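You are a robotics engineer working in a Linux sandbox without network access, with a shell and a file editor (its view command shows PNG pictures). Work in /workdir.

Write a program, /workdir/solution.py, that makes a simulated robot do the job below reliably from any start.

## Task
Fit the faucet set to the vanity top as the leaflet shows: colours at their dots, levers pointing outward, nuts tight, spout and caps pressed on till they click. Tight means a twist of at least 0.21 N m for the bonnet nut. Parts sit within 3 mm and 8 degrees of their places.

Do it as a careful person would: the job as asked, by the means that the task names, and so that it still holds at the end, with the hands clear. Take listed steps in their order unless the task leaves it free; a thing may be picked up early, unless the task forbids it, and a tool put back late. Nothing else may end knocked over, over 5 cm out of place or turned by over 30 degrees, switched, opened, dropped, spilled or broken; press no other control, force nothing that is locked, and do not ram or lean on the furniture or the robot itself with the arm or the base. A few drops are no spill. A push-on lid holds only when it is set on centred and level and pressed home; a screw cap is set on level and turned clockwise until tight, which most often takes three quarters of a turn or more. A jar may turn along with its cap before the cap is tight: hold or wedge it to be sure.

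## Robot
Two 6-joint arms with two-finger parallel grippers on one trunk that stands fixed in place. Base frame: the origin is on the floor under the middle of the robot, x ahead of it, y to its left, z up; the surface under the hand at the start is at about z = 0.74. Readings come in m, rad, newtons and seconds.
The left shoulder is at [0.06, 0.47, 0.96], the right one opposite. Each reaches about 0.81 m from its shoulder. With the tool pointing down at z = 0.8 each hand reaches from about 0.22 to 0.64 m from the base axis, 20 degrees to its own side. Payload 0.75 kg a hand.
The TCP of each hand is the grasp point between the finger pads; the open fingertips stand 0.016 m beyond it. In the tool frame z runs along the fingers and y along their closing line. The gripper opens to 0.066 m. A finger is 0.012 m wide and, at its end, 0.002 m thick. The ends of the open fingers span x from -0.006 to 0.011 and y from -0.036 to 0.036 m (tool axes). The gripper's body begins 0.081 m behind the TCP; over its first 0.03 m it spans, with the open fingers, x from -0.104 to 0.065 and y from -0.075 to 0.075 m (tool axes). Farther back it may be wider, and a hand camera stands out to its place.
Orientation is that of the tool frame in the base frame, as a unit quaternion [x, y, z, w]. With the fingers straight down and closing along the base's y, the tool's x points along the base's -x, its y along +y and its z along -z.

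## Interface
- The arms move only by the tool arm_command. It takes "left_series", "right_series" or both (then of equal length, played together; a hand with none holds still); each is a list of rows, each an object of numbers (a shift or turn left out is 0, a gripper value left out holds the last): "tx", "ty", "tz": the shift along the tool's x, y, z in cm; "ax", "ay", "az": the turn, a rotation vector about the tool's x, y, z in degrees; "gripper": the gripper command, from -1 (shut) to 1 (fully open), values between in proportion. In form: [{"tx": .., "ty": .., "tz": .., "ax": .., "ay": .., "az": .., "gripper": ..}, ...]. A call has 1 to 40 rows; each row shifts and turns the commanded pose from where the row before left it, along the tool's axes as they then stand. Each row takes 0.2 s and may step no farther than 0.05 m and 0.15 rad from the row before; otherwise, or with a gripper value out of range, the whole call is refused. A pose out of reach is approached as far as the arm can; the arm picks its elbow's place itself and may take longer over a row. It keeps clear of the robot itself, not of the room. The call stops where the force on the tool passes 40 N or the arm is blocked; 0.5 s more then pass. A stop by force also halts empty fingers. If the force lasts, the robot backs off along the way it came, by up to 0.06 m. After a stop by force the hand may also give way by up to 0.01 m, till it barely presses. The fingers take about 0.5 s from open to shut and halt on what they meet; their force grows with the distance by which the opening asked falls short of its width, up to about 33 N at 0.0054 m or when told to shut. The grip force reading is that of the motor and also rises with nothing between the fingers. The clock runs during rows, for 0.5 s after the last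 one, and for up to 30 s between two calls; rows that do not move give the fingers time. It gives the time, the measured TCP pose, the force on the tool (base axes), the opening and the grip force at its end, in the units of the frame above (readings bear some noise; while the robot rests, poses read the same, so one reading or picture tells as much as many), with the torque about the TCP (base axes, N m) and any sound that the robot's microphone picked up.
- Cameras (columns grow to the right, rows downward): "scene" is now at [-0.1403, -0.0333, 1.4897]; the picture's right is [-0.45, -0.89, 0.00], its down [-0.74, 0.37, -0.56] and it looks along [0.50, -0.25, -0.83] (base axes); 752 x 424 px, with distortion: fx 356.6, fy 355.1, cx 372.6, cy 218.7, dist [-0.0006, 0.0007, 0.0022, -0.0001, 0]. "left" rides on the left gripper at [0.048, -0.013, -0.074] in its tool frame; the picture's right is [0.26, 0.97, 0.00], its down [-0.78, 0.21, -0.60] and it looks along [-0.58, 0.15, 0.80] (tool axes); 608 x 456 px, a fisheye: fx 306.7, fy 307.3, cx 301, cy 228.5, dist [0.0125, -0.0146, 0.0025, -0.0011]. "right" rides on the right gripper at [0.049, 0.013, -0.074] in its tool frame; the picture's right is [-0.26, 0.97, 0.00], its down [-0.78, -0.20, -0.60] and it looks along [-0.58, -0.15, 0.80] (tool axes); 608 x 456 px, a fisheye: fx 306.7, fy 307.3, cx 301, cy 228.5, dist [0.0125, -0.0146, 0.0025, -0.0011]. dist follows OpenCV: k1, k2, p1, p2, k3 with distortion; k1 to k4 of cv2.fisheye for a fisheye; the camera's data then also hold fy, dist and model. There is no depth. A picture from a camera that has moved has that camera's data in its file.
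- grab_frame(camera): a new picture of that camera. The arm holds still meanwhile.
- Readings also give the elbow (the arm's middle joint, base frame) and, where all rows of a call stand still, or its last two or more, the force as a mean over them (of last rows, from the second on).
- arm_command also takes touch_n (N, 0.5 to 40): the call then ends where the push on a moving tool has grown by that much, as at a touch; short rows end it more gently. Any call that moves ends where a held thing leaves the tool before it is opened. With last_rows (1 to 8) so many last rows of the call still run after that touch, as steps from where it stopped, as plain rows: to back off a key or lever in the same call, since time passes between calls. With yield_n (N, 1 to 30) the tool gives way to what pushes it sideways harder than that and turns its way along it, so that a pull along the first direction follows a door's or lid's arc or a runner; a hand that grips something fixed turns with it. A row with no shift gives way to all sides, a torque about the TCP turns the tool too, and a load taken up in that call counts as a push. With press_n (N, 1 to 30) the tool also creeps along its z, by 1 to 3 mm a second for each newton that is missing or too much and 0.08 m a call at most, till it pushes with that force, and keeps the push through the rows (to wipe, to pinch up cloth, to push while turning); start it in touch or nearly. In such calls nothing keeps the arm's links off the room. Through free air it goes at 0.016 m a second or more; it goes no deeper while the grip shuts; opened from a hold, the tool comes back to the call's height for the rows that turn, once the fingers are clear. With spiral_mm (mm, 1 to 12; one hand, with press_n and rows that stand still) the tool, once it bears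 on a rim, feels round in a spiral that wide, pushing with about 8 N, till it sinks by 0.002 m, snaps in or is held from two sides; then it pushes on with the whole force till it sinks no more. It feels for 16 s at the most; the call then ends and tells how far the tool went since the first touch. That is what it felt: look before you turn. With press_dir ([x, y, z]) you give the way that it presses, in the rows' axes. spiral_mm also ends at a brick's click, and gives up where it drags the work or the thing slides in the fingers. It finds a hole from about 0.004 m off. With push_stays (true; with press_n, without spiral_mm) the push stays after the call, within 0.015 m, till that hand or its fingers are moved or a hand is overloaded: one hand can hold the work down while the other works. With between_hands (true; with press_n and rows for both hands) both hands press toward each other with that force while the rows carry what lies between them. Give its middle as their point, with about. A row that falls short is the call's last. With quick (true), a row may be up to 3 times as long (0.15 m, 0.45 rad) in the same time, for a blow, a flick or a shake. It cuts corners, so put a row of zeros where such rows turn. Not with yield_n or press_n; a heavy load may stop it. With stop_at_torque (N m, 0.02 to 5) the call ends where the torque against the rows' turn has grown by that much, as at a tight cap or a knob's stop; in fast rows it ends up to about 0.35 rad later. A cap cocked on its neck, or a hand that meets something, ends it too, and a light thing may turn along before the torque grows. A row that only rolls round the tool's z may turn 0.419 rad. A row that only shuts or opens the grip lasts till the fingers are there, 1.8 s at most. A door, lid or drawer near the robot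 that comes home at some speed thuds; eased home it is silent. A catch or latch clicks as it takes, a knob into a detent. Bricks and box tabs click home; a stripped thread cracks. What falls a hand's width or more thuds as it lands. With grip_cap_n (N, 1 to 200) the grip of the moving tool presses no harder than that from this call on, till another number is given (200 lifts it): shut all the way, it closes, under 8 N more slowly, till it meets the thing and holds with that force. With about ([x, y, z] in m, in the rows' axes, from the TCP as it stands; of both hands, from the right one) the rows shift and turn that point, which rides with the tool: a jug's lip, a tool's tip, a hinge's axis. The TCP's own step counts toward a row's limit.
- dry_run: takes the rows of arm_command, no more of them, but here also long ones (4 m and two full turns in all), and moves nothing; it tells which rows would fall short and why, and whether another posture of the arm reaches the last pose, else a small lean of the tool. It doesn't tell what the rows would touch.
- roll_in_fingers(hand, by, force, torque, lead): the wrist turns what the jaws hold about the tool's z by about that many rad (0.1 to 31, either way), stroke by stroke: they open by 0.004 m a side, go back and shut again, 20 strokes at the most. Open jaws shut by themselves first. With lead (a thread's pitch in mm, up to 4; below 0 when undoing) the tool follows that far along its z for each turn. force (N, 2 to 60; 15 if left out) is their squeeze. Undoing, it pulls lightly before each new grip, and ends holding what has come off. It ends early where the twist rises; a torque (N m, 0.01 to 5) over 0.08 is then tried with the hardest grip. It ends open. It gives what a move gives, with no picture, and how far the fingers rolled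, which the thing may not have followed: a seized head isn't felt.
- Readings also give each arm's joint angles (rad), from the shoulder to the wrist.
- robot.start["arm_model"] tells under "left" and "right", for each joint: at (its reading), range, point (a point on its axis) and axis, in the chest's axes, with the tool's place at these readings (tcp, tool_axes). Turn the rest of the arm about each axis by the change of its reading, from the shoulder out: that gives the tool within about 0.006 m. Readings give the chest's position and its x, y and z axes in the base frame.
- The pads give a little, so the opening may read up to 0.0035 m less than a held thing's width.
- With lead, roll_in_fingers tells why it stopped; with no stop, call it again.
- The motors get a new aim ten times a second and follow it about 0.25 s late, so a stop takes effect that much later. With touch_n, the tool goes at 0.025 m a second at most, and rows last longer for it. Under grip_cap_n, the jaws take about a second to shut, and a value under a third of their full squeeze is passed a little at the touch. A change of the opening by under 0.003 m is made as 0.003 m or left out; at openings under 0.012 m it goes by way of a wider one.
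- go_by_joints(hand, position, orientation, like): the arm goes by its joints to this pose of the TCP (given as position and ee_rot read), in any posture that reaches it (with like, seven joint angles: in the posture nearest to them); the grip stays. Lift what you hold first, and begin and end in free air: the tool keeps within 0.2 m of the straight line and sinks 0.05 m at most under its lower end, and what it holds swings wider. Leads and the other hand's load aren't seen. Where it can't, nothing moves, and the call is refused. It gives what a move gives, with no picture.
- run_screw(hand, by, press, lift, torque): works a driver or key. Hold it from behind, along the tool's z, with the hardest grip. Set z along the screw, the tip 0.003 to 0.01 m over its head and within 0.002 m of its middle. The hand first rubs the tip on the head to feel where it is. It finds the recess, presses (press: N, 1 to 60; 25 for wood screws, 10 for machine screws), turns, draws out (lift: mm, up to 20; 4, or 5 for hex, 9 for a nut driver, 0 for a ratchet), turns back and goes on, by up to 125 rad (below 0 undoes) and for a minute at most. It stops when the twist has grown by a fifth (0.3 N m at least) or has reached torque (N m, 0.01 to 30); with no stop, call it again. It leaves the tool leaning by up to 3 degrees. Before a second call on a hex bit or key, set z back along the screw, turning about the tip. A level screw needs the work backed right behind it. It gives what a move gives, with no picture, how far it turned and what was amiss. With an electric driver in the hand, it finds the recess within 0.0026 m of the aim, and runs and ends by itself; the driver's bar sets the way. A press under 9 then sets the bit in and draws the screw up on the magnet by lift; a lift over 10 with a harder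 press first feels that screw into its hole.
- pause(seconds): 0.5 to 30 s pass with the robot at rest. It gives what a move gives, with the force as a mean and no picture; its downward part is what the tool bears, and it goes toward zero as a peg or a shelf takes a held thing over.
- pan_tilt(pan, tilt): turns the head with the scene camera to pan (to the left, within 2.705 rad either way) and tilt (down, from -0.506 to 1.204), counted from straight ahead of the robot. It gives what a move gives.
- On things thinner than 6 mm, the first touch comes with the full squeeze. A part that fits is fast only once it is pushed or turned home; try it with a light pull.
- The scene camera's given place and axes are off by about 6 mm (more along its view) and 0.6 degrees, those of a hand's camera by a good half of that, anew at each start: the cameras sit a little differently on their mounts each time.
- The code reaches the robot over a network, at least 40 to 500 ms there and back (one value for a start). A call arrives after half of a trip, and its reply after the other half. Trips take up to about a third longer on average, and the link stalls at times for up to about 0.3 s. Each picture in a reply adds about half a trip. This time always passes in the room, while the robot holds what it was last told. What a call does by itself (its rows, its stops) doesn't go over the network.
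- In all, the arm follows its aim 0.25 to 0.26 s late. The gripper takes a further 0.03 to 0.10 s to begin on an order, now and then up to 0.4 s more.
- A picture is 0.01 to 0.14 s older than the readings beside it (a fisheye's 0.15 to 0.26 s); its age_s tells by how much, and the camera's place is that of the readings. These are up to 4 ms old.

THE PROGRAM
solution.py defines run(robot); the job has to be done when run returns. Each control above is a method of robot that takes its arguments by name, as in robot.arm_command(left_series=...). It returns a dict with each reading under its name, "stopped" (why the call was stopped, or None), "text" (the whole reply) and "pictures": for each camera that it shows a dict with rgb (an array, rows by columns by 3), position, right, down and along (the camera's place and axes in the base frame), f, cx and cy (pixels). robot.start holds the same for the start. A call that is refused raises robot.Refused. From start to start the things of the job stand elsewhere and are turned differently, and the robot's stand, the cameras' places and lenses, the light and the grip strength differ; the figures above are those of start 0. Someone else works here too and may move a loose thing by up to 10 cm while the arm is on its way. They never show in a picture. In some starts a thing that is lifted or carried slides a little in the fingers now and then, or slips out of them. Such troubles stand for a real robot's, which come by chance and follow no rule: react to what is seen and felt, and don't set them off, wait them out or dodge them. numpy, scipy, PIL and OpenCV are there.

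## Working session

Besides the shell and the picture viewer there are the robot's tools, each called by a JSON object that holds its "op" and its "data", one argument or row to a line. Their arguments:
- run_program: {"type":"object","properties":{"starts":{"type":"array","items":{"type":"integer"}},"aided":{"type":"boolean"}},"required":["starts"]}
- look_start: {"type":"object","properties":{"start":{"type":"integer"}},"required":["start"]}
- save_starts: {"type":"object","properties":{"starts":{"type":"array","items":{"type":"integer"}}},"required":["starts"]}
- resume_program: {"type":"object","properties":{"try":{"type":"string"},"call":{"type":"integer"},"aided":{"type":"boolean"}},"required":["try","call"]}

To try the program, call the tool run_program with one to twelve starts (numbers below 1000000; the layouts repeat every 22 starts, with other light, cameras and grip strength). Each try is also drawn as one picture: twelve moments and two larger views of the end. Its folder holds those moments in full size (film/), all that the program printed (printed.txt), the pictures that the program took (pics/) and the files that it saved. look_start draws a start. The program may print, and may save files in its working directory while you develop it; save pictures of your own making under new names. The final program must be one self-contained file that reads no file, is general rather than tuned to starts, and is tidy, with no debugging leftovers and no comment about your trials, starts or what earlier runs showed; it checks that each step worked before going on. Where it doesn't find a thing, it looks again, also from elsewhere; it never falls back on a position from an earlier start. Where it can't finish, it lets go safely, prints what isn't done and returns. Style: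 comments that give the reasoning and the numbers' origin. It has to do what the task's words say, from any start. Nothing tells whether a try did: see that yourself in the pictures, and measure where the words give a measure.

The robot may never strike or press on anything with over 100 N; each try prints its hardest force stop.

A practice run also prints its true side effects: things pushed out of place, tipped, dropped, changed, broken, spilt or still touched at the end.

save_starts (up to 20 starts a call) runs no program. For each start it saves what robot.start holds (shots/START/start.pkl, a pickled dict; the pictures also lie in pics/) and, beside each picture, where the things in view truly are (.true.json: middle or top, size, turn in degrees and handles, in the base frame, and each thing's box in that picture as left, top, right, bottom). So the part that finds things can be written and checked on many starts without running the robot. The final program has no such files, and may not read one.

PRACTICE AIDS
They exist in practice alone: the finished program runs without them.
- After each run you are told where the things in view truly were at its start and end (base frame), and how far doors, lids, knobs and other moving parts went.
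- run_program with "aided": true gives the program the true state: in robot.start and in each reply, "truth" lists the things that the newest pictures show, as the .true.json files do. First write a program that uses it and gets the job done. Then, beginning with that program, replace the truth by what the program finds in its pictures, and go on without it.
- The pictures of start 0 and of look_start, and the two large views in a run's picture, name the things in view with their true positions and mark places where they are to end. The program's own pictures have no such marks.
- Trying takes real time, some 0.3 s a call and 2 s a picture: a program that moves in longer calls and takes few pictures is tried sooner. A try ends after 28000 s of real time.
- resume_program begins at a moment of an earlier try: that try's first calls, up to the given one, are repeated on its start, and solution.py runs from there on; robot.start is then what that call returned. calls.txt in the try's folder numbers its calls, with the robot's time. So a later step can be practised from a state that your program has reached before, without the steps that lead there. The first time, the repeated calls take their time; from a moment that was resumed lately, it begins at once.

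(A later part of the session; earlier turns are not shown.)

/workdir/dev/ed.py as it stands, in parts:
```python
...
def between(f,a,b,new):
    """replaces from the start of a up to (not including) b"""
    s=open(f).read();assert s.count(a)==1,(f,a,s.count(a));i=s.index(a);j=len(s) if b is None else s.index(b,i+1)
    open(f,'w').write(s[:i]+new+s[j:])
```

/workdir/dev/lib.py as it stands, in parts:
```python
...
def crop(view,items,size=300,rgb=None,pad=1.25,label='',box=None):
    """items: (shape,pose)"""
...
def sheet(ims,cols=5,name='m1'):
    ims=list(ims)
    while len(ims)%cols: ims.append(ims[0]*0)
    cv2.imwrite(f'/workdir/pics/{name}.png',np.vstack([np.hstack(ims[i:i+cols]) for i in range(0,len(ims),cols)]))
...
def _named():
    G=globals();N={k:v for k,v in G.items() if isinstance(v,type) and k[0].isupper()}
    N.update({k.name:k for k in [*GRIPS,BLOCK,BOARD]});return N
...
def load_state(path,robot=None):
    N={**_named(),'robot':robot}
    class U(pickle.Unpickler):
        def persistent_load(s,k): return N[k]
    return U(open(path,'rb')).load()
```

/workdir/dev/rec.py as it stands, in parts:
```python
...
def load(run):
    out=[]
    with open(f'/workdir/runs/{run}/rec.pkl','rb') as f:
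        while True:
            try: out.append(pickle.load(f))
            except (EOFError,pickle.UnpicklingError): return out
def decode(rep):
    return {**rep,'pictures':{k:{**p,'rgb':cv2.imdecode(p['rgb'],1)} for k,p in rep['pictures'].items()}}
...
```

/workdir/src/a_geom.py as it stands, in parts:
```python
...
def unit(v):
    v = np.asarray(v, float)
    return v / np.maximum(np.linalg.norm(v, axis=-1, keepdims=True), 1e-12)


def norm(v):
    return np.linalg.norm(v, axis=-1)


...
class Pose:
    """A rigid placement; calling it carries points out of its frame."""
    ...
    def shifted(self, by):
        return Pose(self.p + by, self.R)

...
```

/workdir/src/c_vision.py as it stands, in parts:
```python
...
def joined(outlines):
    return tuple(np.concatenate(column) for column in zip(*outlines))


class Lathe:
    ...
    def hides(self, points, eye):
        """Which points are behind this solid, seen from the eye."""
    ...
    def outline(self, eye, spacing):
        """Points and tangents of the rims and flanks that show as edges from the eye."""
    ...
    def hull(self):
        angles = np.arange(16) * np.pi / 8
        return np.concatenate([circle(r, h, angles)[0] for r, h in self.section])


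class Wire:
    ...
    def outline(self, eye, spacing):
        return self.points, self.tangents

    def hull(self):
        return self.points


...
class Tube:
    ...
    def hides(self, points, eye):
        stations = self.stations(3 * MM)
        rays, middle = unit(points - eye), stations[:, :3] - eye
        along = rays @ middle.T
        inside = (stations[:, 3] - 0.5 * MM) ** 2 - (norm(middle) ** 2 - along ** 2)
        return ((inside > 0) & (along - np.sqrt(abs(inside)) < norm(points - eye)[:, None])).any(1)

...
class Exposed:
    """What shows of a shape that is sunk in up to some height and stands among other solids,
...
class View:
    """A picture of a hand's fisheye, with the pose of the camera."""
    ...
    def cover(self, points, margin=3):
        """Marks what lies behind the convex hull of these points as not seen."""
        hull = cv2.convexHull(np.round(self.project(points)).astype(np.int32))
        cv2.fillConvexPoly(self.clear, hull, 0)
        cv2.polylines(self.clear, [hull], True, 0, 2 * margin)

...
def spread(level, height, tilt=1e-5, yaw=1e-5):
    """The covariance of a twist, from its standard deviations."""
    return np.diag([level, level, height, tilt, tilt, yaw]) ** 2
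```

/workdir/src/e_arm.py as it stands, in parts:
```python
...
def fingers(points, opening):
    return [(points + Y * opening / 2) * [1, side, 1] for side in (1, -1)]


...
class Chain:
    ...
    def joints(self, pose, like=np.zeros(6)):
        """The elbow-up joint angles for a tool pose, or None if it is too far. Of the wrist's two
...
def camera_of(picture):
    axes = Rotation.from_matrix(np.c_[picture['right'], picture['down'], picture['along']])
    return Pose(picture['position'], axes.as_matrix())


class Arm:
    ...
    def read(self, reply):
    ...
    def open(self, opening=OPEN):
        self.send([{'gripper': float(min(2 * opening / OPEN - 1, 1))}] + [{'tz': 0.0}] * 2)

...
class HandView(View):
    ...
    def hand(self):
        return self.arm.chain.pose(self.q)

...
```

```bash
cd /workdir && cat dev/lib.py dev/tr.py dev/rec.py dev/f.py dev/o.sh dev/ev.py dev/e1.py dev/d3.py dev/d7.py dev/e3.py dev/ed.py; df -h . | tail -1
```

```text
import glob,sys,pickle,os
sys.path.insert(0,'/workdir/dev')
for _f in sorted(glob.glob('/workdir/src/[a-z]_*.py')): exec(compile(open(_f).read(),_f,'exec'))
np.set_printoptions(precision=2,suppress=True,linewidth=200)
def crop(view,items,size=300,rgb=None,pad=1.25,label='',box=None):
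    """items: (shape,pose)"""
    O=[view.outline(s,p)[1] for s,p in items];A=np.concatenate(O)
    A=np.clip(A,0,[608,456]);c=(A.min(0)+A.max(0))/2;h=max((A.max(0)-A.min(0)).max()*pad/2,15)
    if box: c=np.array(box[:2],float);h=box[2]
    k=size/2/h
    M=np.array([[-k,0,size/2+k*c[0]],[0,-k,size/2+k*c[1]]])
    im=cv2.warpAffine((view.rgb if rgb is None else rgb).astype(np.uint8)[:,:,::-1],M,(size,size),flags=cv2.INTER_CUBIC)
    for j,o in enumerate(O):
        for p,s in zip(o,view.shows(o)):
            q=M@[p[0],p[1],1];cv2.circle(im,(int(q[0]*8),int(q[1]*8)),6,[(0,255,0),(255,0,255),(0,255,255)][j%3] if s else (0,0,255),-1,cv2.LINE_AA,3)
    cv2.putText(im,label,(2,12),0,.4,(0,0,0),3);cv2.putText(im,label,(2,12),0,.4,(255,255,255))
    return im
def sheet(ims,cols=5,name='m1'):
    ims=list(ims)
    while len(ims)%cols: ims.append(ims[0]*0)
    cv2.imwrite(f'/workdir/pics/{name}.png',np.vstack([np.hstack(ims[i:i+cols]) for i in range(0,len(ims),cols)]))
def picpose(p): return Pose(p['position'],Rotation.from_matrix(np.c_[p['right'],p['down'],p['along']]).as_matrix())
from scipy.spatial import cKDTree
def measure(v,pix,nor,reach):
    steps=np.arange(-np.ceil(2*reach),np.ceil(2*reach)+.1,.25)
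    a,c=v.contrast(pix[:,None]+steps[:,None]*nor[:,None],nor[:,None])
    lo,mid,hi=a[:,:-8],a[:,4:-4],a[:,8:];pk=(mid>=a[:,3:-5])&(mid>a[:,5:-3]);off=steps[4:-4]+np.clip((hi-lo)/np.maximum(4*mid-2*lo-2*hi,1e-6),-.5,.5)
    st=pk*v.edgeness(c[:,4:-4]);b=np.arange(len(pix)),(st*np.sqrt(mid)*np.exp(-.5*(off/reach)**2)).argmax(1)
    return off[b],st[b]/(1+(2*off[b]/reach)**2)
def multifit(make,par,obs,sig=1.5,reaches=(3,3,2,2,1.5,1.2,1.2),free=None,fixed=(),quiet=False):
    """make(par)->shape ; obs: list of [view,pose]; free: per-view pose spread"""
    names=[k for k in par if k not in fixed];p0=dict(par);par=dict(par);pri=[o[1] for o in obs]
    for reach in reaches:
        base=make(par);pert=[make({**par,k:par[k]+.1}) for k in names];H=np.eye(len(names))/sig**2;g=np.array([p0[k]-par[k] for k in names])/sig**2;keep=[];rs=[]
        for o,pr in zip(obs,pri):
            v,pose=o;pt,pix,nor=v.outline(base,pose,2);s=v.shows(pix)
            if s.sum()<15: continue
            pt,pix,nor=pt[s],pix[s],nor[s];off,w=measure(v,pix,nor,reach);J=[]
            for sh in pert:
                p2,x2,n2=v.outline(sh,pose,2);d,i=cKDTree(p2).query(pt);c=(n2[i]*nor).sum(1)
                j=((x2[i]-pix)*unit(nor+n2[i]*np.sign(c)[:,None])).sum(1)/.1;lim=1.5*.307/norm(pose(pt)-v.pose.p)
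                J.append(j*(np.abs(c)>.9)*(np.abs(j)<lim))
            J=np.array(J).T;rs.append(off[w>.3])
            if free is not None:
                K=np.transpose([((v.project(pose.nudged(st)(pt))-pix)*nor).sum(1) for st in np.eye(6)*1e-5])/1e-5;S=np.diag(free**-2.)
                A=np.linalg.inv(K.T@(K*w[:,None])+S);Bm=K.T@(J*w[:,None]);b=K.T@(w*off)+S@pose.twist_to(pr);H-=Bm.T@A@Bm;g-=Bm.T@A@b;keep.append((o,A,Bm,b))
            H+=J.T@(J*w[:,None]);g+=J.T@(w*off)
        d=np.linalg.solve(H,g)
        for k,x in zip(names,d): par[k]+=x
        for o,A,Bm,b in keep: o[1]=o[1].nudged(A@(b-Bm@d))
    if not quiet: print(len(rs),'views, mad %.2f'%np.median(np.abs(np.concatenate(rs))),' '.join(f'{k}={par[k]:.2f}({s:.2f})' for k,s in zip(names,np.sqrt(np.diag(np.linalg.inv(H))))))
    return par
def trace(*a): pass
def _named():
    G=globals();N={k:v for k,v in G.items() if isinstance(v,type) and k[0].isupper()}
    N.update({k.name:k for k in [*GRIPS,BLOCK,BOARD]});return N
def save_state(job,path):
    ids={id(v):k for k,v in _named().items()};ids[id(job.robot)]='robot'
    class P(pickle.Pickler):
        def persistent_id(s,o): return ids.get(id(o))
    P(open(path,'wb')).dump(job)
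def load_state(path,robot=None):
    N={**_named(),'robot':robot}
    class U(pickle.Unpickler):
        def persistent_load(s,k): return N[k]
    return U(open(path,'rb')).load()
import rec,time,traceback
TR={'ims':[],'n':0,'low':[]}
def f1(v): return '('+' '.join('%.1f'%x for x in np.ravel(v))+')'
def f0(v): return '('+' '.join('%.0f'%x for x in np.ravel(v))+')'
def keep(view,items,label):
    os.makedirs('tr',exist_ok=True);TR['n']+=1
    try: cv2.imwrite('tr/%04d_%s.png'%(TR['r'].n,label.split()[0]),crop(view,items,250,label='            '+label,pad=1.6))
    except Exception: pass
RUNS=('lower','turn','wiggle','press')
def trace(w,*a):
    n=TR['r'].n
    if w=='hunt' and not TR.get('go') or w in('sight','vanity') and not TR.get('go') or w=='ease' and a[1][2]<-.001: return
    if w=='lower': TR['low'].append((-a[1]*1000,a[0].push()));return
    if TR['low']:
        L=TR['low'];TR['low']=[]
        print('\n' if TR.get('last') in RUNS else '',n,'  lower',len(L),'free %.1f'%L[0][1],'max %.1f'%max(norm(o[:2]) for o,p in L),*[f1(o)+'%.0f'%p for o,p in L[-3:]]);TR['last']=None
    if w!=TR.get('last') and TR.get('last') in RUNS: print()
    if w in RUNS or w=='ease':
        if w!=TR.get('last'): print(n,' ',w,end=' ')
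        print('%.0f:%.0f'%(norm(a[1][:2])*1000,a[0].torque[2]*100) if w=='turn' else f1(-a[1]*1000)+'%.0f'%a[0].push(),end=' ')
    elif w=='hunt': print(n,'  hunt',a[0].name,*['%.2f/%.2f%s'%(*r[:2],f0(r[2].pose.p*1000)) for r in a[1][:3]])
    elif w=='sight':
        v,t,m=a;print(n,'  sight',t.kind.name,'%.2f/%.2f'%(m.score,m.seen),f1((m.pose.p-t.pose.p)*1000));keep(v,[(t.shape,m.pose)],'see %.2f'%m.score)
    elif w=='vanity':
        v,t,m=a;print(n,'  vanity %.2f/%.2f'%(m.score,m.seen),f1(((m.pose@t.pose.inv)(v.hand.p)-v.hand.p)*1000))
    elif w=='hand':
        v,t,m=a;h=v.arm.held;pickle.dump(dict(n=n,kind=t.kind.name,mount=(v.arm.mount.p,v.arm.mount.R),held=(h.p,h.R),hand=(v.hand.p,v.hand.R),opening=v.opening,pad=v.arm.grip.pad,side=v.arm.side),open('hand.pkl','ab'));g=v.hand.inv@(m.pose or v.hand@h);c=v.arm.grip.point
        print(n,'  hand %.2f/%.2f'%(m.score,m.seen),f1(g(c)*1000),'d',f1((g(c)-h(c))*1000),'rot',f1(turn_of(g.R@h.R.T)/DEG),'w%.1f'%(v.opening*1000));keep(v,[(t.kind.shape,v.hand@g)],'hand %.2f'%m.score)
    elif w=='shut': print(n,' ',w,'%.1f of %.1f'%(a[0].opening*1000,a[1].width*1000),a[0].reply[a[0].side+'_grip_force'])
    elif w=='plan':
        p,c=a[:2];print(n,'PLAN',p.kind.name,f0(p.pose.p*1000),'cost',f1(a[2:]),'t%.0f'%time.process_time(),end=' ')
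        print(*((c.arm.side,'tilt %.0f'%(np.arctan2(-c.grasp.R[2,0],-c.grasp.R[2,2])/DEG),'q',f1(c.arm.chain.joints(p.pose@c.grasp)),f1(c.arm.chain.joints(c.end@c.grasp)),'to',f0(c.end.p*1000)) if c.arm else ()))
    elif w in HOOK: HOOK[w](*a)
    else: print(n,' ',w,*[f1(x) if isinstance(x,(np.ndarray,float)) else x for x in a])
    TR['last']=w
HOOK={}
def said(arm): return ' / '.join(l for l in arm.reply['text'].split('\n') if not l.startswith(('left_','right_','chest','head','clock','right joints','left joints')))
def begin(robot):
    cv2.setNumThreads(1);TR['r']=rec.Rec(robot);sys.stdout=open('out.txt','w',buffering=1);return TR['r'],int(os.getcwd().split('start')[-1].split('_')[0])
def resume(robot,path):
    job=load_state(path,robot)
    for a in job.arms: a.read(robot.start)
    TR['go']=1
    return job
def truth_near(p,r=.06):
    return '; '.join('%s %s t%s y%s'%(t['name'].split()[-1],f0(np.array(t['centre'])*1000),t['tilt'],t['yaw']) for t in TR['r'].last.get('truth',[]) if 'centre' in t and norm(np.array(t['centre'][:2])-p[:2])<r)
def views_of(run,state,ns=None):
    job=load_state(f'/workdir/runs/{run}/{state}.pkl');L=rec.load(run);V={}
    for n in ns or range(int(state.split('_')[1])+1):
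        if L[n][0]=='grab_frame':
            a=getattr(job,L[n][1]['camera']);pic=rec.decode(L[n][2])['pictures'][a.side];r=[l[2] for l in L[:n+1] if a.side+'_gripper_width' in l[2]][-1]
            V[n]=HandView(a,pic,a.nominal.joints(camera_of(pic)@a.read_mount.inv,np.delete(r[a.side+'_joint angles'],2)*a.signs),r[a.side+'_gripper_width']);V[n].raw=pic['rgb']
    return job,V
import pickle,gzip,cv2,numpy as np
class Rec:
    """logs every call (pictures by reference to their order)"""
    def __init__(s,robot):
        s.r=robot;s.start=robot.start;s.Refused=robot.Refused;s.f=open('rec.pkl','wb');s.n=0;s.put('start',{},robot.start)
    def put(s,name,kw,rep):
        rep=dict(rep);rep['pictures']={k:{**p,'rgb':cv2.imencode('.png',p['rgb'],[cv2.IMWRITE_PNG_COMPRESSION,1])[1]} for k,p in rep.get('pictures',{}).items()}
        pickle.dump((name,kw,rep),s.f);s.f.flush()
    def __getattr__(s,name):
        def call(**kw):
            rep=getattr(s.r,name)(**kw);s.n+=1;s.last=rep;s.put(name,kw,rep);return rep
        return call
def load(run):
    out=[]
    with open(f'/workdir/runs/{run}/rec.pkl','rb') as f:
        while True:
            try: out.append(pickle.load(f))
            except (EOFError,pickle.UnpicklingError): return out
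def decode(rep):
    return {**rep,'pictures':{k:{**p,'rgb':cv2.imdecode(p['rgb'],1)} for k,p in rep['pictures'].items()}}
class Replay:
    """feeds a recorded run's replies back, in order"""
    class Refused(Exception): pass
    def __init__(s,run): s.L=load(run);s.start=decode(s.L[0][2]);s.n=0
    def __getattr__(s,name):
        def call(**kw):
            s.n+=1;n,k,r=s.L[s.n];assert n==name,(s.n,n,name);return decode(r)
        return call
import sys,glob,re
for d in sorted(sum((glob.glob(f'/workdir/runs/{a}*') for a in sys.argv[1:]),[])):
    L=open(d+'/out.txt').read().split('\n');print('==',d.split('/')[-1],*[l for l in L if ' parts ' in l]);plan=0
    for i,l in enumerate(L):
        if 'PLAN' in l: plan=i
        if 'FAIL' in l or 'Error' in l: print('  ',re.sub(r' t\d+| q \(.*\) to',' ',L[plan])[:110].replace('PLAN ',''),'|',L[i-1][-70:] if i-1>plan else '','|',l.replace('; the commanded pose is now the measured one','').replace('  FAIL','').replace(' hand was stopped: stopped','')[:120])
o () 
{ 
    awk -v a=$2 -v b=$3 '{if($1+0>0)n=$1+0} n>=a&&n<=b' runs/$1/out.txt | cut -c1-${4:-200}
}
"""truth track of a named thing: dev/ev.py run name from to [side]"""
import sys;sys.path.insert(0,'/workdir/dev')
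import rec,numpy as np
from scipy.spatial.transform import Rotation
f0=lambda v:'('+' '.join('%.0f'%x for x in v)+')'
def track(L,name,a,b,s='right'):
    last=None
    for i in range(a,min(b+1,len(L))):
        n,k,r=L[i]
        if s+'_position' not in r: continue
        p=np.array(r[s+'_position']);R=Rotation.from_quat(r[s+'_ee_rot']).as_matrix()
        T=[t for t in r.get('truth',[]) if name in t['name']]
        if not T: continue
        t=min(T,key=lambda t:np.linalg.norm(t['centre']-p));c=np.array(t['centre']);rel=(c-p)@R*1000;w=r[s+'_gripper_width']*1000
        key=np.r_[rel,t['tilt'],w];key2=np.r_[c*1000,t['tilt'],w]
        if last is None or (abs(key-last[0]).max()>2.2 and abs(key2-last[1]).max()>1.2) or i==b or 'heard' in r['text']:
            print(i,f0(c*1000),'t%d y%d'%(t['tilt'],t['yaw']),'rel',f0(rel),'w%.1f'%w,'F',f0(r[s+'_force']),*[l for l in r['text'].split('\n') if 'heard' in l]);last=key,key2
if __name__=='__main__':
    track(rec.load(sys.argv[1]),sys.argv[2],int(sys.argv[3]),int(sys.argv[4]),*sys.argv[5:])
import sys;sys.path.insert(0,'/workdir/dev')
import rec,numpy as np
from scipy.spatial.transform import Rotation
np.set_printoptions(precision=1,suppress=True,linewidth=200)
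L=rec.load(sys.argv[1]);a,b=int(sys.argv[2]),int(sys.argv[3]);s=sys.argv[4] if len(sys.argv)>4 else 'right'
for i in range(a,min(b+1,len(L))):
    n,k,r=L[i]
    if s+'_position' not in r: print(i,n);continue
    rows=k.get(s+'_series',[]);t=' / '.join(l for l in r['text'].split('\n') if not l.startswith(('left_','right_','chest','head','clock','right joints','left joints')))
    print(i,n,len(rows),{a:b for a,b in k.items() if 'series' not in a},r['clock'],np.array(r[s+'_position'])*1000,'z',Rotation.from_quat(r[s+'_ee_rot']).as_matrix()[:,2]*57.3,'F',np.array(r[s+'_force']),'w%.1f'%(r[s+'_gripper_width']*1000),t[:200])
exec(open('/workdir/dev/lib.py').read())
import rec
run=sys.argv[1];R=rec.Replay(run);side=sys.argv[4] if len(sys.argv)>4 else 'right';a=Arm(R,side)
for i in range(int(sys.argv[2]),int(sys.argv[3])):
    n,k,r=R.L[i]
    if side+'_position' not in r: continue
    q0=a.q;P=a.nominal.pose(q0)
    for row in k.get(side+'_series',[]): P=P.nudged(np.r_[[row.get(x,0)/100 for x in('tx','ty','tz')],[row.get(x,0)*DEG for x in('ax','ay','az')]])
    a.read(r);np.set_printoptions(precision=1);c=a.nominal.joints(P);print(i,'cmd',(c-q0)*1000 if c is not None else None,'got',(a.q-q0)*1000,'F',a.force,end=' ');np.set_printoptions(precision=2);print('T',a.torque,'E',a.effort()[[1,2,4]])
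exec(open('/workdir/dev/lib.py').read());exec(open('/workdir/dev/tr.py').read())
class R: n=0
TR['r']=R
for f in sys.argv[1:]:
  job=load_state(f);print(f)
  for kind,place,*yaw in STEPS:
    fit=FITS[kind];home=job.scene.vanity.pose@Pose(place+Z*fit.home,turn(Z*(yaw or [0])[0]))
    part=min((p for p in job.scene.parts if p.kind is kind and not p.fitted),key=lambda p:norm(p.pose.p-home.p));g=Stop(home.shifted(Z * (fit.rest - fit.home)), fit.clear - fit.rest)
    try:
      for i in range(3):
        c=job.plan(part,g);part.pose=c.end;part.sunk=-1
        job.left.load=None
        if c.stop.aloft: job.left.load=part;job.left.grip=c.grip;job.left.q=job.left.reach(c.end@c.grasp)
        if c.stop is g: break
    except Trouble as e: print(e)
    part.pose=home;part.fitted=True
exec(open('/workdir/dev/lib.py').read())
def hv(o):
    v=View(o['pic'],Pose(*o['mount']))
    for c in fingers(FINGER_BLADE,o['opening'])+fingers(FINGER_ROOT,o['opening']): v.cover(c)
    return v
if __name__=='__main__':
  ims=[]
  for o in pickle.load(open('dev/hand021.pkl','rb')):
    if 'cart' not in o['kind']: continue
    v=hv(o);h=Pose(*o['held']);print(o['run'],o['n'],o['side'],o['mount'][0]*1000)
    ims.append(crop(v,[(CARTRIDGE_SHAPE,h)],380,label='%s %d'%(o['run'],o['n']),pad=1.1))
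  sheet(ims[:8],4)
def sub(f,*pairs):
    s=open(f).read()
    for a,b in zip(pairs[::2],pairs[1::2]):
        assert s.count(a)==1,(f,a,s.count(a));s=s.replace(a,b)
    open(f,'w').write(s)
def between(f,a,b,new):
    """replaces from the start of a up to (not including) b"""
    s=open(f).read();assert s.count(a)==1,(f,a,s.count(a));i=s.index(a);j=len(s) if b is None else s.index(b,i+1)
    open(f,'w').write(s[:i]+new+s[j:])
/dev/vda        252G  2.7G   79G   4% /
```

View /workdir/start0/pics/000_scene.png

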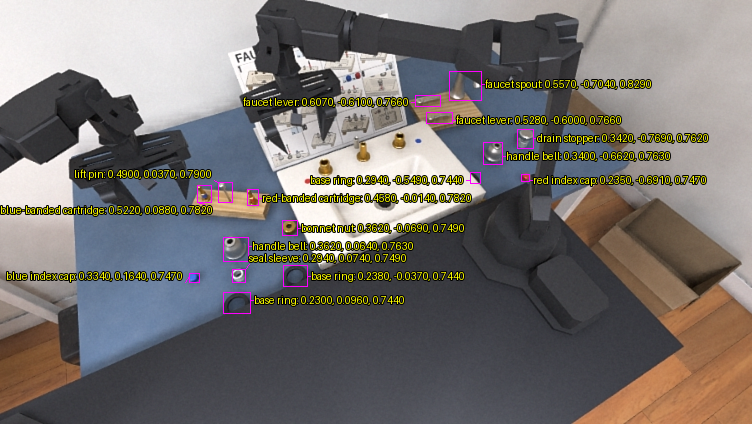

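```bash
cd /workdir && python3 dev/f.py 022; ls runs/022_start6 | head -40; ls runs/022_start6/film; . dev/o.sh; o 022_start6 0 330 220
```

```text
== 022_start1 19 parts [ 0.52 -0.2   0.83]
   539 base ring (332 -54 825) cost (1.0)  right tilt 8  (523 -103 825) |  619   lower 1 free -5.1 max 5.2 (-2.5 -4.5 48.6)-5 | 619  the base ring does not go on
   896   ease (-0.1 -0.7 -0.0)2 896 lift pin (353 66 854) cost (0.8)  right tilt 24  (561 -204 825) | 899   sight lift pin 0.81/0.31 (-0.2 -0.4 -1.1) | 899  the lift pin is not where it was
   909 spout (627 -604 758) cost (0.3)  right tilt 16  (522 -204 833) |  1014   lower 1 free 1.5 max 2.9 (2.9 0.4 3.9)1 | 1014  the spout does not go on
== 022_start10 19 parts [ 0.48 -0.25  0.83]
   55   ease (-0.7 -0.3 0.0)0 55 red cartridge (280 81 854) cost (0.8)  right tilt 16  (481 -147 831) | 58   sight red cartridge 0.58/0.45 (2.1 2.7 5.0) | 58  the red cartridge is not where it was
   68 blue cartridge (591 102 746) cost (5.8)  left tilt -56  (281 21 850) | 72   sight blue cartridge 0.62/1.00 (-6.6 1.3 -1.1) | 73  the left hand cannot reach
   118 seal sleeve (278 84 740) cost (0.4)  right tilt 8  (482 -249 830) | 121   sight seal sleeve 0.22/1.00 (-3.4 8.8 0.2) | 121  the seal sleeve is not where it was
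== 022_start13 19 parts [ 0.48 -0.25  0.83]
   586 handle bell (438 127 740) cost (1.8)  right tilt 40  (482 -148 833) | 589   sight handle bell 0.05/0.67 (-11.1 1.8 -0.2) | 589  the handle bell is not where it was
   770   ease (-0.1 -0.1 -1.0)1 770 lift pin (282 20 853) cost (0.6)  right tilt 0  (521 -249 825) | 778   ease (0.5 0.5 0.9)-6 779   shut 12.1 of 13.0 10.8 | 785  the right in row 7 (right hand): the force on the tool passed its limit at 40 N (the readings are from after the st
   795 spout (662 -637 758) cost (0.7)  right tilt 24  (482 -249 832) |  | 798  the right in row 7 (right hand): the arm was blocked (hand on the other arm)
== 022_start15 19 parts [ 0.48 -0.25  0.83]
   77 blue cartridge (525 191 746) cost (5.6)  left tilt -56  (275 24 850) | 87   ease (0.3 -0.2 -0.5)1 88   shut 11.3 of 13.0 14.2 | 89  the left in row 7 (left hand): the held thing left the tool
   494 lift pin (526 131 746) cost (4.8)  left tilt -48  (305 24 850) | 498   sight lift pin 0.85/1.00 (-0.3 -0.0 0.6) | 501  the fingers did not get down beside the lift pin
   506 spout (589 -675 758) cost (0.2)  right tilt 8  (477 -245 833) | 510   sight spout 0.34/0.78 (1.4 0.4 0.1) | 510  the spout is not where it was
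== 022_start16 19 parts [ 0.48 -0.35  0.83]
   638 lever (640 -648 758) cost (0.9)  right tilt 0  (477 -447 879) |  735   lower 2 free 0.5 max 1.1 (0.6 -0.2 12.1)0 (1.1 -0.2 11.2)9 | 735  the lever does not go on
   836 spout (598 -773 758) cost (0.5)  right tilt 16  (477 -346 833) |  929   lower 1 free -0.2 max 1.6 (1.5 0.6 34.9)-0 | 929  the spout does not go on
== 022_start3 19 parts [ 0.53 -0.3   0.83]
   124 bonnet nut (464 -30 740) cost (0.6)  right tilt 8  (527 -198 849) | 127   sight bonnet nut 0.73/1.00 (0.1 0.3 0.3) | 133  the fingers did not get down beside the bonnet nut
   582   ease (-0.2 1.1 0.9)1 582 lift pin (298 3 855) cost (0.6)  right tilt 0  (565 -300 825) | 598   vanity 0.08/0.22 (-0.0 -0.1 0.0) | 599  the right in row 3 (right hand): the force on the tool passed its limit at 40 N (the readings are from after the st
   609 spout (623 -752 758) cost (0.9)  right tilt 24  (526 -299 833) |  | 612  the right in row 7 (right hand): the arm was blocked (hand on the other arm)
== 022_start6 19 parts [ 0.47 -0.25  0.83]
   884 spout (532 -627 758) cost (0.0)  right tilt 0  (474 -249 833) |  968   lower 1 free -1.8 max 2.4 (-1.2 2.0 14.2)-2 | 968  the spout does not go on
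== 022_start8 18 parts [ 0.43 -0.3   0.83]
   88   ease (-0.2 1.5 -1.7)-0 88 blue cartridge (286 -30 852) cost (inf)   |  | 88  no way was found to carry the blue cartridge
   261 base ring (307 -55 740) cost (0.3)  right tilt -8  (426 -201 825) | 264   sight base ring 0.06/1.00 (6.7 -8.5 -0.2) | 264  the base ring is not where it was
   269 base ring (307 -55 740) cost (0.3)  right tilt -8  (426 -302 825) | 272   sight base ring 0.08/1.00 (10.1 -5.8 0.1) | 272  the base ring is not where it was
calls.txt
done_150.pkl
done_315.pkl
done_37.pkl
done_459.pkl
done_498.pkl
done_538.pkl
done_582.pkl
done_617.pkl
done_653.pkl
done_688.pkl
done_721.pkl
done_752.pkl
done_785.pkl
done_820.pkl
done_851.pkl
done_884.pkl
done_96.pkl
film
film.png
hand.pkl
out.txt
pics
printed.txt
rec.pkl
solution.py
tr
00_0s.png
01_53s.png
02_114s.png
03_183s.png
04_286s.png
05_402s.png
06_620s.png
07_807s.png
08_999s.png
09_1233s.png
10_1449s.png
11_1708s.png
37   leaflet (58.7) (270.0 40.0 -85.0) (-0.1)
19 parts [ 0.47 -0.25  0.83]
37 PLAN red cartridge (560 32 746) cost (6.7) t21 left tilt -56 q (-0.9 1.0 1.2 1.4 0.7 1.3) (-0.8 0.9 1.1 -0.9 1.7 -1.0) to (275 21 850)
42   sight red cartridge 0.56/1.00 (0.7 0.0 0.5)
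48   ease (0.7 -0.7 0.7)2 49   shut 11.5 of 13.0 11.7
53   hand 0.59/0.56 (2.3 0.6 10.7) d (-0.7 0.6 2.0) rot (0.1 -0.2 0.3) w11.5
53   vanity 0.95/0.03 (0.5 0.1 -0.2)
57   ease (-0.5 0.1 0.8)-0 57 PLAN red cartridge (274 21 855) cost (2.1) t22 right tilt -24 q (1.1 0.4 1.5 0.1 0.8 2.7) (0.5 0.6 1.2 0.4 1.3 1.4) to (474 -148 831)
60   sight red cartridge 0.56/0.57 (1.2 0.1 -1.1)
67   ease (-0.9 1.2 -0.0)2 68   shut 7.4 of 8.8 19.6
75   hand 0.54/0.30 (5.4 -1.3 7.3) d (2.4 -1.3 -1.2) rot (-0.1 0.1 -0.1) w7.4
75   vanity 0.76/0.28 (0.5 0.1 0.0)
80   ease (-0.6 -0.0 -0.7)0  84   lower 4 free 0.5 max 1.2 (-0.0 0.0 23.4)1 (0.3 -0.7 21.2)2 (0.8 -1.0 20.8)4
84   wiggle (0.9 -1.1 20.6)3 (-0.5 -2.2 17.8)-0 
 91   lower 7 free -0.1 max 2.4 (-0.7 -2.3 3.0)0 (-0.7 -2.0 0.9)1 (-0.5 -2.0 -1.7)3
96   vanity 0.71/0.86 (0.5 0.2 0.7)
  done 0.53 (-0.5 -0.4 -0.5) (0.4 0.5 0.0) cartridge (477 -149 867) t0 y-180.0
96 PLAN blue cartridge (514 142 746) cost (5.6) t24 left tilt -56 q (-0.3 1.1 1.0 -1.0 1.4 -1.1) (-0.8 0.9 1.1 -0.9 1.7 -1.0) to (275 21 850)
100   sight blue cartridge 0.59/1.00 (-1.3 0.4 -0.5)
105   ease (-0.9 0.1 0.6)2 106   shut 11.5 of 13.0 12.6
109   hand 0.67/0.56 (2.9 0.5 10.3) d (-0.5 0.5 1.2) rot (-0.1 0.5 -0.3) w11.5
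109   vanity 0.98/0.02 (0.6 0.1 -0.3)
114   ease (-0.6 0.4 -0.7)1 114 PLAN blue cartridge (274 21 853) cost (1.1) t25 right tilt 8 q (1.2 0.6 1.1 -0.1 1.3 0.9) (0.3 0.3 1.8 -0.0 0.9 0.0) to (474 -351 831)
117   sight blue cartridge 0.60/0.62 (4.2 0.9 -2.8)
123   ease (-1.1 0.7 0.0)2 124   shut 7.0 of 8.8 21.5
131   hand 0.66/0.75 (2.3 -0.6 9.4) d (-0.9 -0.6 0.3) rot (-0.1 -0.3 0.0) w7.0
131   vanity 0.71/0.80 (0.3 -0.4 0.5)
135   ease (-0.3 0.3 -0.7)1  145   lower 11 free 0.6 max 2.2 (0.7 0.0 -0.2)1 (1.0 0.3 -2.7)2 (2.2 0.6 -2.7)5
150   vanity 0.72/0.73 (0.3 -0.2 0.4)
  done 0.69 (1.9 0.1 0.0) (-0.4 -1.5 0.0) cartridge (477 -351 867) t0 y-122.0
150 PLAN bonnet nut (420 -2 740) cost (1.3) t26 right tilt 0 q (0.9 1.1 0.7 -0.0 1.3 2.5) (0.7 0.7 1.2 -0.0 1.2 0.1) to (474 -148 849)
153   sight bonnet nut 0.77/1.00 (-0.2 -1.3 -0.5)
159   ease (0.3 0.3 -0.2)1 160   shut 31.4 of 32.2 7.8
163   hand 0.73/0.80 (2.6 -0.2 9.0) d (-1.1 -0.2 0.2) rot (-0.0 -0.1 0.0) w31.4
163   vanity 0.72/0.80 (0.6 0.5 0.4)
166   ease (-1.0 -0.5 0.7)0  180   lower 15 free 0.2 max 2.0 (0.9 0.5 3.7)1 (0.9 0.4 0.2)1 (1.0 0.4 0.2)4
182   strokes 41 (0.0)
187   ease (-0.4 -0.4 -2.1)1 189   turn 1:5 0:6 1:2 1:3 1:11 2:3 2:6 2:4 
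206   ease (0.1 0.4 -0.2)1 208   turn 0:6 0:6 1:4 1:9 1:1 1:3 1:5 2:5 
223   ease (0.7 1.0 0.4)1 225   turn 0:8 0:9 1:12 1:8 1:8 1:7 1:7 1:6 
240   ease (-0.2 -0.3 -0.4)1 242   turn 0:4 1:-1 1:5 1:6 1:7 2:2 2:9 2:4 
259   ease (1.5 1.0 0.7)2 261   turn 0:10 0:4 1:7 1:6 1:9 2:5 2:3 2:4 
276   ease (0.1 -0.8 -1.3)0 278   turn 0:0 1:7 1:8 1:8 1:4 2:4 2:2 3:22 
294   ease (0.1 0.3 0.7)2 296   turn 0:-27 
302   ease (-0.2 0.9 -2.0)1 304   turn 0:17 0:25 0:33 1:36 1:35 1:41 1:54 

315   vanity 0.76/0.25 (-0.5 0.2 0.2)
  done 0.82 (-0.3 0.3 0.1) (1.1 0.7 -0.0) cartridge (478 -149 867) t0 y-180.0; nut (478 -148 853) t0 y-121.0
315 PLAN bonnet nut (357 -492 740) cost (0.6) t29 right tilt -16 q (-0.3 0.4 2.3 0.5 0.6 0.9) (0.3 0.6 1.4 -0.0 1.4 0.0) to (474 -351 849)
319   sight bonnet nut 0.70/1.00 (-0.2 -2.2 -1.3)
324   ease (-1.2 -0.5 0.0)1 325   shut 31.4 of 32.2 8.4
328   hand 0.79/0.81 (5.0 -0.1 7.6) d (0.5 -0.1 -1.6) rot (-0.1 -0.1 -0.1) w31.4
328   vanity 0.71/0.49 (-0.3 0.0 -0.2)
```

```bash
cd /workdir && grep -n -A3 "PLAN spout" runs/022_*/out.txt | cut -c1-220; . dev/o.sh; o 022_start6 884 1000 300; ls runs/022_start6/tr | tail -8;  ls runs/022_start1/tr | tail -6; ls runs/022_start16/tr | tail -6; ls runs/022_start15/tr | tail -2
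```

```text
runs/022_start1/out.txt:187:909 PLAN spout (627 -604 758) cost (0.3) t57 right tilt 16 q (-0.3 0.7 1.2 0.1 1.0 -0.3) (0.6 0.5 1.3 -0.1 1.1 0.6) to (522 -204 833)
runs/022_start1/out.txt-188-913   sight spout 0.63/0.84 (0.9 0.7 0.4)
runs/022_start1/out.txt-189-918   ease (-0.1 0.2 0.3)2 919   shut 26.9 of 27.0 33.1
runs/022_start1/out.txt-190-922   hand 0.53/0.68 (3.3 0.9 1.0) d (-0.7 0.9 -1.3) rot (0.5 -0.1 -0.8) w26.9
--
runs/022_start13/out.txt:144:795 PLAN spout (662 -637 758) cost (0.7) t47 right tilt 24 q (-0.3 0.8 1.1 0.2 0.9 -0.4) (0.6 0.2 1.7 -0.3 0.9 0.7) to (482 -249 832)
runs/022_start13/out.txt-145-798   FAIL the right hand was stopped: stopped in row 7 (right hand): the arm was blocked (hand on the other arm); the commanded pose is now the measured one
--
runs/022_start15/out.txt:99:506 PLAN spout (589 -675 758) cost (0.2) t38 right tilt 8 q (-0.3 0.7 1.1 -0.1 1.1 0.0) (0.5 0.3 1.5 -0.1 1.2 0.5) to (477 -245 833)
runs/022_start15/out.txt-100-510   sight spout 0.34/0.78 (1.4 0.4 0.1)
runs/022_start15/out.txt-101-510   FAIL the spout is not where it was
--
runs/022_start16/out.txt:170:836 PLAN spout (598 -773 758) cost (0.5) t45 right tilt 16 q (-0.5 0.8 1.0 0.0 1.1 -0.2) (0.3 0.1 1.8 -0.1 0.9 0.4) to (477 -346 833)
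runs/022_start16/out.txt-171-839   sight spout 0.49/0.72 (3.6 0.5 0.4)
runs/022_start16/out.txt-172-843   ease (-1.4 0.8 -1.9)-3 844   shut 26.8 of 27.0 32.5
runs/022_start16/out.txt-173-847   hand 0.60/0.63 (7.4 0.4 1.9) d (5.4 0.4 1.4) rot (0.7 6.0 -0.9) w26.8
--
runs/022_start3/out.txt:119:609 PLAN spout (623 -752 758) cost (0.9) t46 right tilt 24 q (-0.5 0.8 0.9 0.3 1.0 -0.8) (0.4 0.3 1.7 -0.3 0.8 0.6) to (526 -299 833)
runs/022_start3/out.txt-120-612   FAIL the right hand was stopped: stopped in row 7 (right hand): the arm was blocked (hand on the other arm); the commanded pose is now the measured one
--
runs/022_start6/out.txt:166:884 PLAN spout (532 -627 758) cost (0.0) t49 right tilt 0 q (-0.3 0.6 1.4 -0.0 1.2 -0.1) (0.5 0.4 1.4 -0.0 1.3 0.5) to (474 -249 833)
runs/022_start6/out.txt-167-887   sight spout 0.41/0.92 (2.0 -1.0 0.3)
runs/022_start6/out.txt-168-893   ease (0.7 -1.0 -0.1)2 894   shut 26.9 of 27.0 27.2
runs/022_start6/out.txt-169-897   hand 0.76/0.67 (5.0 1.0 -1.5) d (0.1 1.0 -3.5) rot (0.3 -0.1 -1.1) w26.9
884   vanity 0.67/0.53 (0.4 -0.1 0.1)
  done 0.42 (1.3 0.4 -0.7) (0.6 -0.2 0.0) ring (478 -249 829) t0 y-14.0; sleeve (479 -249 839) t0 y-92.0; pin (518 -251 869) t2 y-1.0
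884 PLAN spout (532 -627 758) cost (0.0) t49 right tilt 0 q (-0.3 0.6 1.4 -0.0 1.2 -0.1) (0.5 0.4 1.4 -0.0 1.3 0.5) to (474 -249 833)
887   sight spout 0.41/0.92 (2.0 -1.0 0.3)
893   ease (0.7 -1.0 -0.1)2 894   shut 26.9 of 27.0 27.2
897   hand 0.76/0.67 (5.0 1.0 -1.5) d (0.1 1.0 -3.5) rot (0.3 -0.1 -1.1) w26.9
897   vanity 0.87/0.23 (-0.3 0.0 -0.1)
900   ease (-3.2 -0.5 -2.0)-4  906   lower 6 free -4.1 max 3.2 (0.1 0.1 32.9)-2 (-0.2 -0.1 30.7)-2 (0.3 0.3 27.8)-2
906   wiggle (0.1 0.1 26.8)-3 (-2.4 -1.1 24.2)-2 
 908   lower 1 free -1.6 max 2.6 (-2.4 -1.1 24.2)-2
908   wiggle (-2.5 -1.2 23.9)-3 (-1.2 -2.3 22.9)-1 (0.2 -1.7 21.9)-1 
 911   lower 1 free -1.0 max 1.7 (0.2 -1.7 21.9)-1
911   wiggle (0.1 -1.6 20.9)-2 (-0.5 -2.0 20.0)-3 (-1.4 -2.7 16.9)-1 
 915   lower 1 free -1.3 max 3.1 (-1.4 -2.7 16.9)-1
915   hand 0.84/0.68 (5.1 1.4 -1.6) d (0.1 0.3 -0.1) rot (0.3 -0.4 -0.5) w26.9
915   vanity 0.87/0.23 (-0.2 -0.0 0.1)
917   ease (-1.1 -0.2 -2.8)-3  927   lower 10 free -2.6 max 1.5 (0.5 -0.5 11.8)-1 (0.5 -0.3 5.6)-1 (1.3 0.2 4.5)4
927   wiggle (1.3 0.2 4.4)2 (1.3 0.2 4.6)0 (1.0 0.1 4.6)-1 (0.1 -0.2 4.7)-1 (0.1 -0.2 4.7)1 (-0.0 0.0 4.7)0 
 933   lower 1 free 0.1 max 0.0 (-0.0 0.0 4.7)0
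933   wiggle (-1.1 0.2 4.3)-0 (-1.2 0.2 4.3)2 (-2.0 -0.2 4.3)2 (-1.4 -0.2 4.4)1 (0.4 0.0 4.5)1 (0.6 0.3 4.7)-0 
 939   lower 1 free -0.3 max 0.6 (0.6 0.3 4.7)-0
939   wiggle (0.5 0.2 4.7)-2 (0.2 0.0 4.6)-3 (0.1 0.0 4.5)0 (0.5 -0.1 4.4)3 (1.0 0.0 4.4)2 (1.3 -0.1 4.7)-1 
 947   lower 2 free -0.6 max 1.3 (1.3 -0.1 4.7)-1 (1.2 -0.1 4.7)2
947   hand 0.83/0.68 (5.2 1.4 -1.7) d (0.1 0.1 -0.1) rot (0.2 -0.4 0.0) w26.9
947   vanity 0.86/0.23 (-0.4 0.1 -0.2)
951   ease (0.1 0.1 0.2)-4  958   lower 7 free -4.1 max 1.2 (-1.0 -0.6 31.0)-4 (0.1 0.2 29.5)-3 (-0.0 0.1 26.7)-1
958   wiggle (-0.3 -0.2 25.8)-3 (-1.1 -0.5 24.3)-2 
 961   lower 2 free -1.9 max 2.0 (-1.1 -0.5 24.3)-2 (-1.7 -1.1 19.1)-1
961   wiggle (-2.4 -1.2 17.6)-2 (-1.9 -2.2 16.2)-1 
 963   lower 1 free -1.0 max 2.9 (-1.9 -2.2 16.2)-1
963   wiggle (-1.8 -2.1 16.1)-1 (0.9 -1.7 15.4)-3 (1.2 -1.7 15.2)-0 (3.0 0.1 14.8)-2 (0.9 2.4 14.6)-2 (-1.2 2.0 14.2)-2 
 968   lower 1 free -1.8 max 2.4 (-1.2 2.0 14.2)-2
968   FAIL the spout does not go on
0851_done.png
0854_see.png
0864_hand.png
0884_done.png
0887_see.png
0897_hand.png
0915_hand.png
0947_hand.png
0892_hand.png
0899_see.png
0913_see.png
0922_hand.png
0950_hand.png
0984_hand.png
0816_hand.png
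0836_done.png
0839_see.png
0847_hand.png
0874_hand.png
0904_hand.png
0498_see.png
0510_see.png
```

```bash
cd /workdir && cat > dev/g1.py <<'E'
exec(open('/workdir/dev/lib.py').read());exec(open('/workdir/dev/tr.py').read())
import re as _re
# collects every sight / hand / done view of runs, with the pose found, for model fitting
out=[]
for d in sorted(glob.glob('/workdir/runs/022_*')):
    run=d.split('/')[-1];L=rec.load(run);states=sorted(int(f.split('_')[-1][:-4]) for f in glob.glob(d+'/done_*.pkl'))
    lines=open(d+'/out.txt').read()
    for m in _re.finditer(r'(\d+)   sight ([a-z ]+) (\d\.\d\d)/(\d\.\d\d) \((.*?)\)',lines):
        n=int(m[1]);name=m[2];st=max(s for s in states if s<n);job=load_state(f'{d}/done_{st}.pkl')
        a=getattr(job,L[n][1]['camera']);pic=rec.decode(L[n][2])['pictures'][a.side];r=[l[2] for l in L[:n+1] if a.side+'_gripper_width' in l[2]][-1]
        q=a.nominal.joints(camera_of(pic)@a.read_mount.inv,np.delete(r[a.side+'_joint angles'],2)*a.signs);hand=a.chain.pose(q)
        P=[p for p in job.scene.parts if p.kind.name==name and not p.fitted]
        if not P: continue
        p=min(P,key=lambda p:norm(p.pose.p-hand.p))
        if norm(p.pose.p-hand.p)>.2 or norm((p.pose.p-hand.p)[:2])>.05 or float(m[3])<.3: continue
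        pose=hand.inv@p.pose.shifted(np.array(m[5].split(),float)*MM)
        out.append(dict(run=run,n=n,what='see',kind=name,pic=pic,mount=(a.mount.p,a.mount.R),held=(pose.p,pose.R),hand=(hand.p,hand.R),opening=r[a.side+'_gripper_width'],sunk=p.sunk,side=a.side))
    f=open(d+'/hand.pkl','rb')
    while 1:
        try: o=pickle.load(f)
        except EOFError: break
        o.update(run=run,what='hand',sunk=-1,pic=rec.decode(L[o['n']][2])['pictures'][o['side']]);out.append(o)
pickle.dump(out,open('dev/obs022.pkl','wb'))
import collections;print(collections.Counter((o['kind'],o['what']) for o in out))
E
python3 dev/g1.py; cat > dev/g2.py <<'E'
exec(open('/workdir/dev/lib.py').read())
def hv(o):
    v=View(o['pic'],Pose(*o['mount']))
    for c in fingers(FINGER_BLADE,o['opening'])+fingers(FINGER_ROOT,o['opening']): v.cover(c)
    return v
K=_named()
def obs(word,what='',f='dev/obs022.pkl'): return [o for o in pickle.load(open(f,'rb')) if word in o['kind'] and what in o['what']]
if __name__=='__main__':
  ims=[]
  for o in obs(*sys.argv[1:3]):
    v=hv(o);h=Pose(*o['held']);sh=Exposed(K[o['kind']].shape,o['sunk']);m=v.fit(sh,h,spread(.002,.002,.02,.03),reaches=(8,5,3,2,1.5,1.2))
    ims.append(crop(v,[(sh,m.pose)],400,label='%s %d %s %.2f'%(o['run'],o['n'],o['what'],m.score),pad=1.2))
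  sheet(ims[:12],4)
E
python3 dev/g2.py spout ''
```

```text
Counter({('base ring', 'hand'): 21, ('base ring', 'see'): 17, ('bonnet nut', 'see'): 12, ('bonnet nut', 'hand'): 12, ('red cartridge', 'hand'): 10, ('blue cartridge', 'hand'): 10, ('lever', 'hand'): 10, ('spout', 'hand'): 9, ('red cartridge', 'see'): 8, ('handle bell', 'see'): 8, ('lever', 'see'): 8, ('drain stopper', 'see'): 8, ('lift pin', 'see'): 8, ('handle bell', 'hand'): 8, ('drain stopper', 'hand'): 8, ('lift pin', 'hand'): 8, ('blue cartridge', 'see'): 7, ('blue cap', 'hand'): 7, ('seal sleeve', 'see'): 6, ('seal sleeve', 'hand'): 6, ('blue cap', 'see'): 4, ('spout', 'see'): 4, ('red cap', 'see'): 3, ('red cap', 'hand'): 3})
```

View /workdir/pics/m1.png

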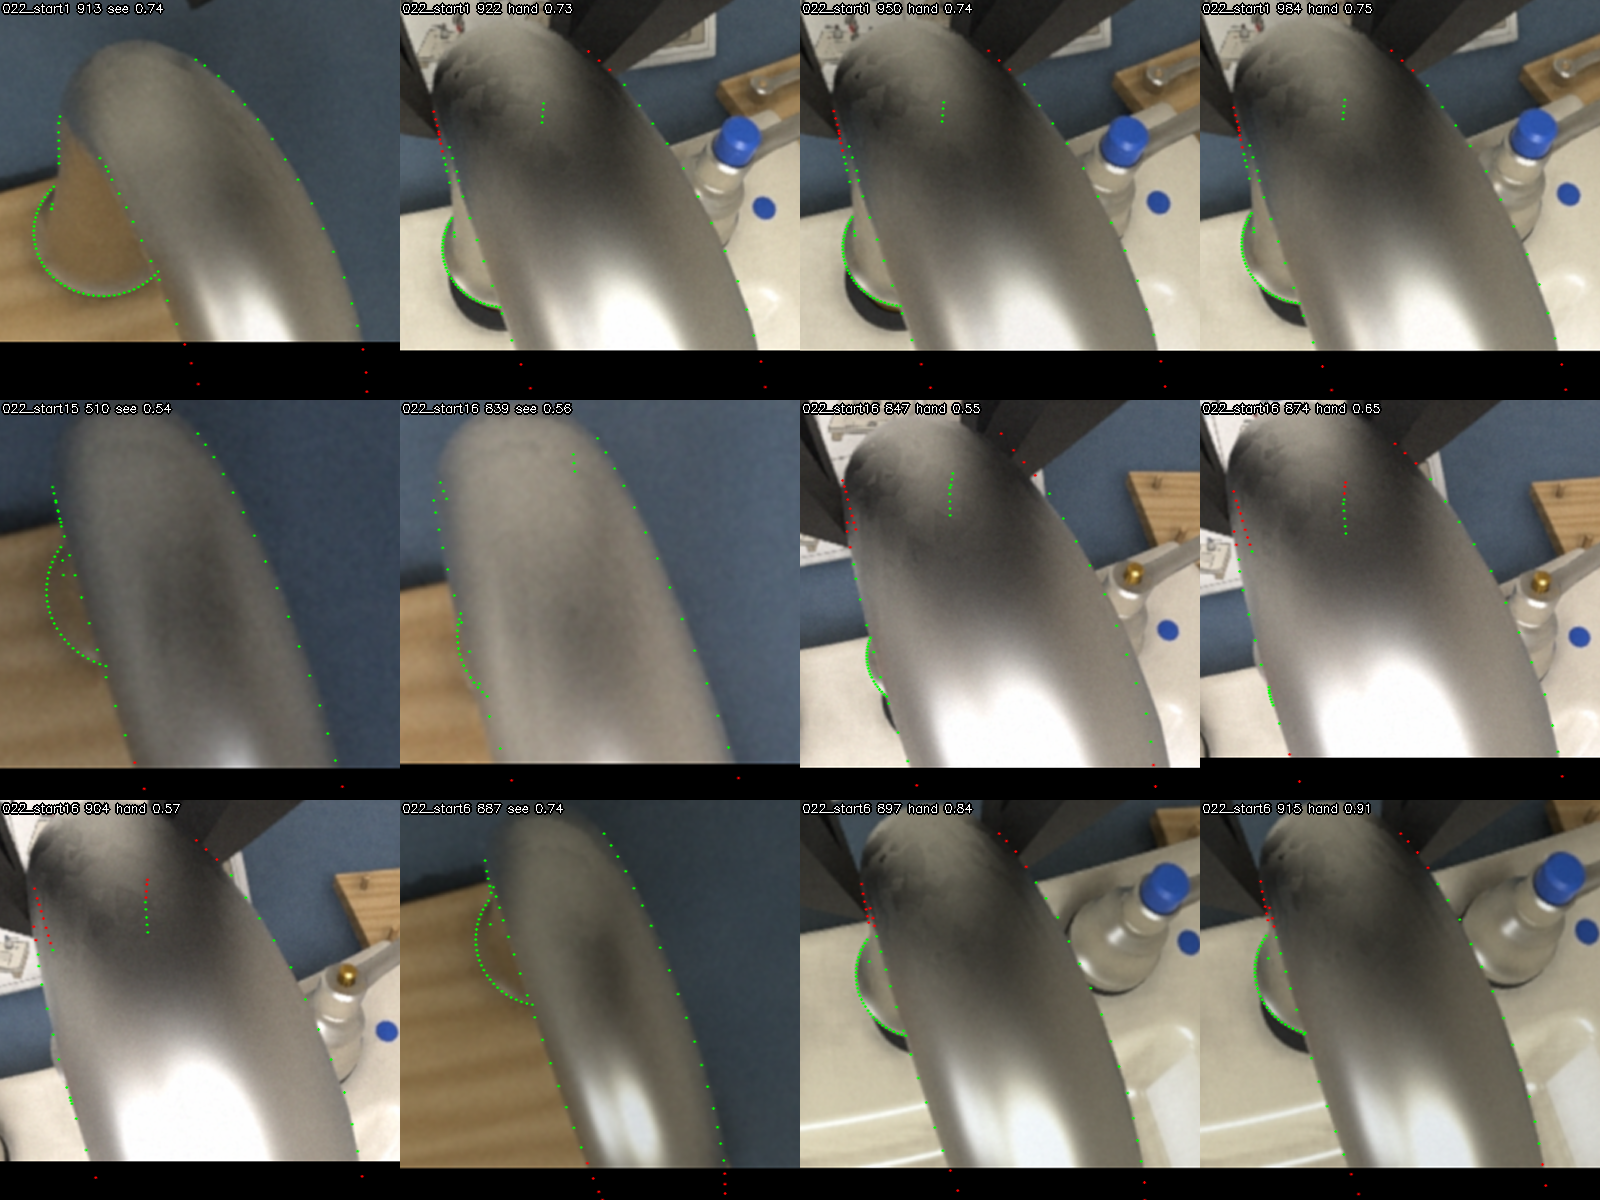

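```bash
cd /workdir && python3 - <<'E'
import sys;sys.path.insert(0,'dev')
from ed import *
between('src/c_vision.py','''    def outline(self, eye, spacing):
        stations = self.stations(2 * spacing)''','''    def hull(self):
        return np.concatenate([self.knots''','''    def outline(self, eye, spacing):
        stations = self.stations(0.15 * MM)
        middle = stations[:, :3]
        tangents = unit(cv2.GaussianBlur(np.gradient(middle, axis=0), (1, 0), 1, sigmaY=40))
        across = unit(np.cross(tangents, eye - middle))
        pieces = []
        for flank in (middle + stations[:, 3:] * across, middle - stations[:, 3:] * across):
            # Where a bend is seen end-on, a short stretch of it makes a long stretch of outline.
            way = np.cumsum(norm(np.cross(np.gradient(flank, axis=0), unit(eye - flank))))
            chosen = np.unique(way // (1.5 * spacing), return_index=True)[1]
            chosen = chosen[~self.hides(flank[chosen], eye)]
            pieces.append((flank[chosen], unit(np.cross(across, eye - flank))[chosen]))
        return joined(pieces)

''')
E
python3 dev/g2.py spout '' && cp pics/m1.png pics/m2.png && python3 dev/g2.py lever ''
```

```text
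(no output)
```

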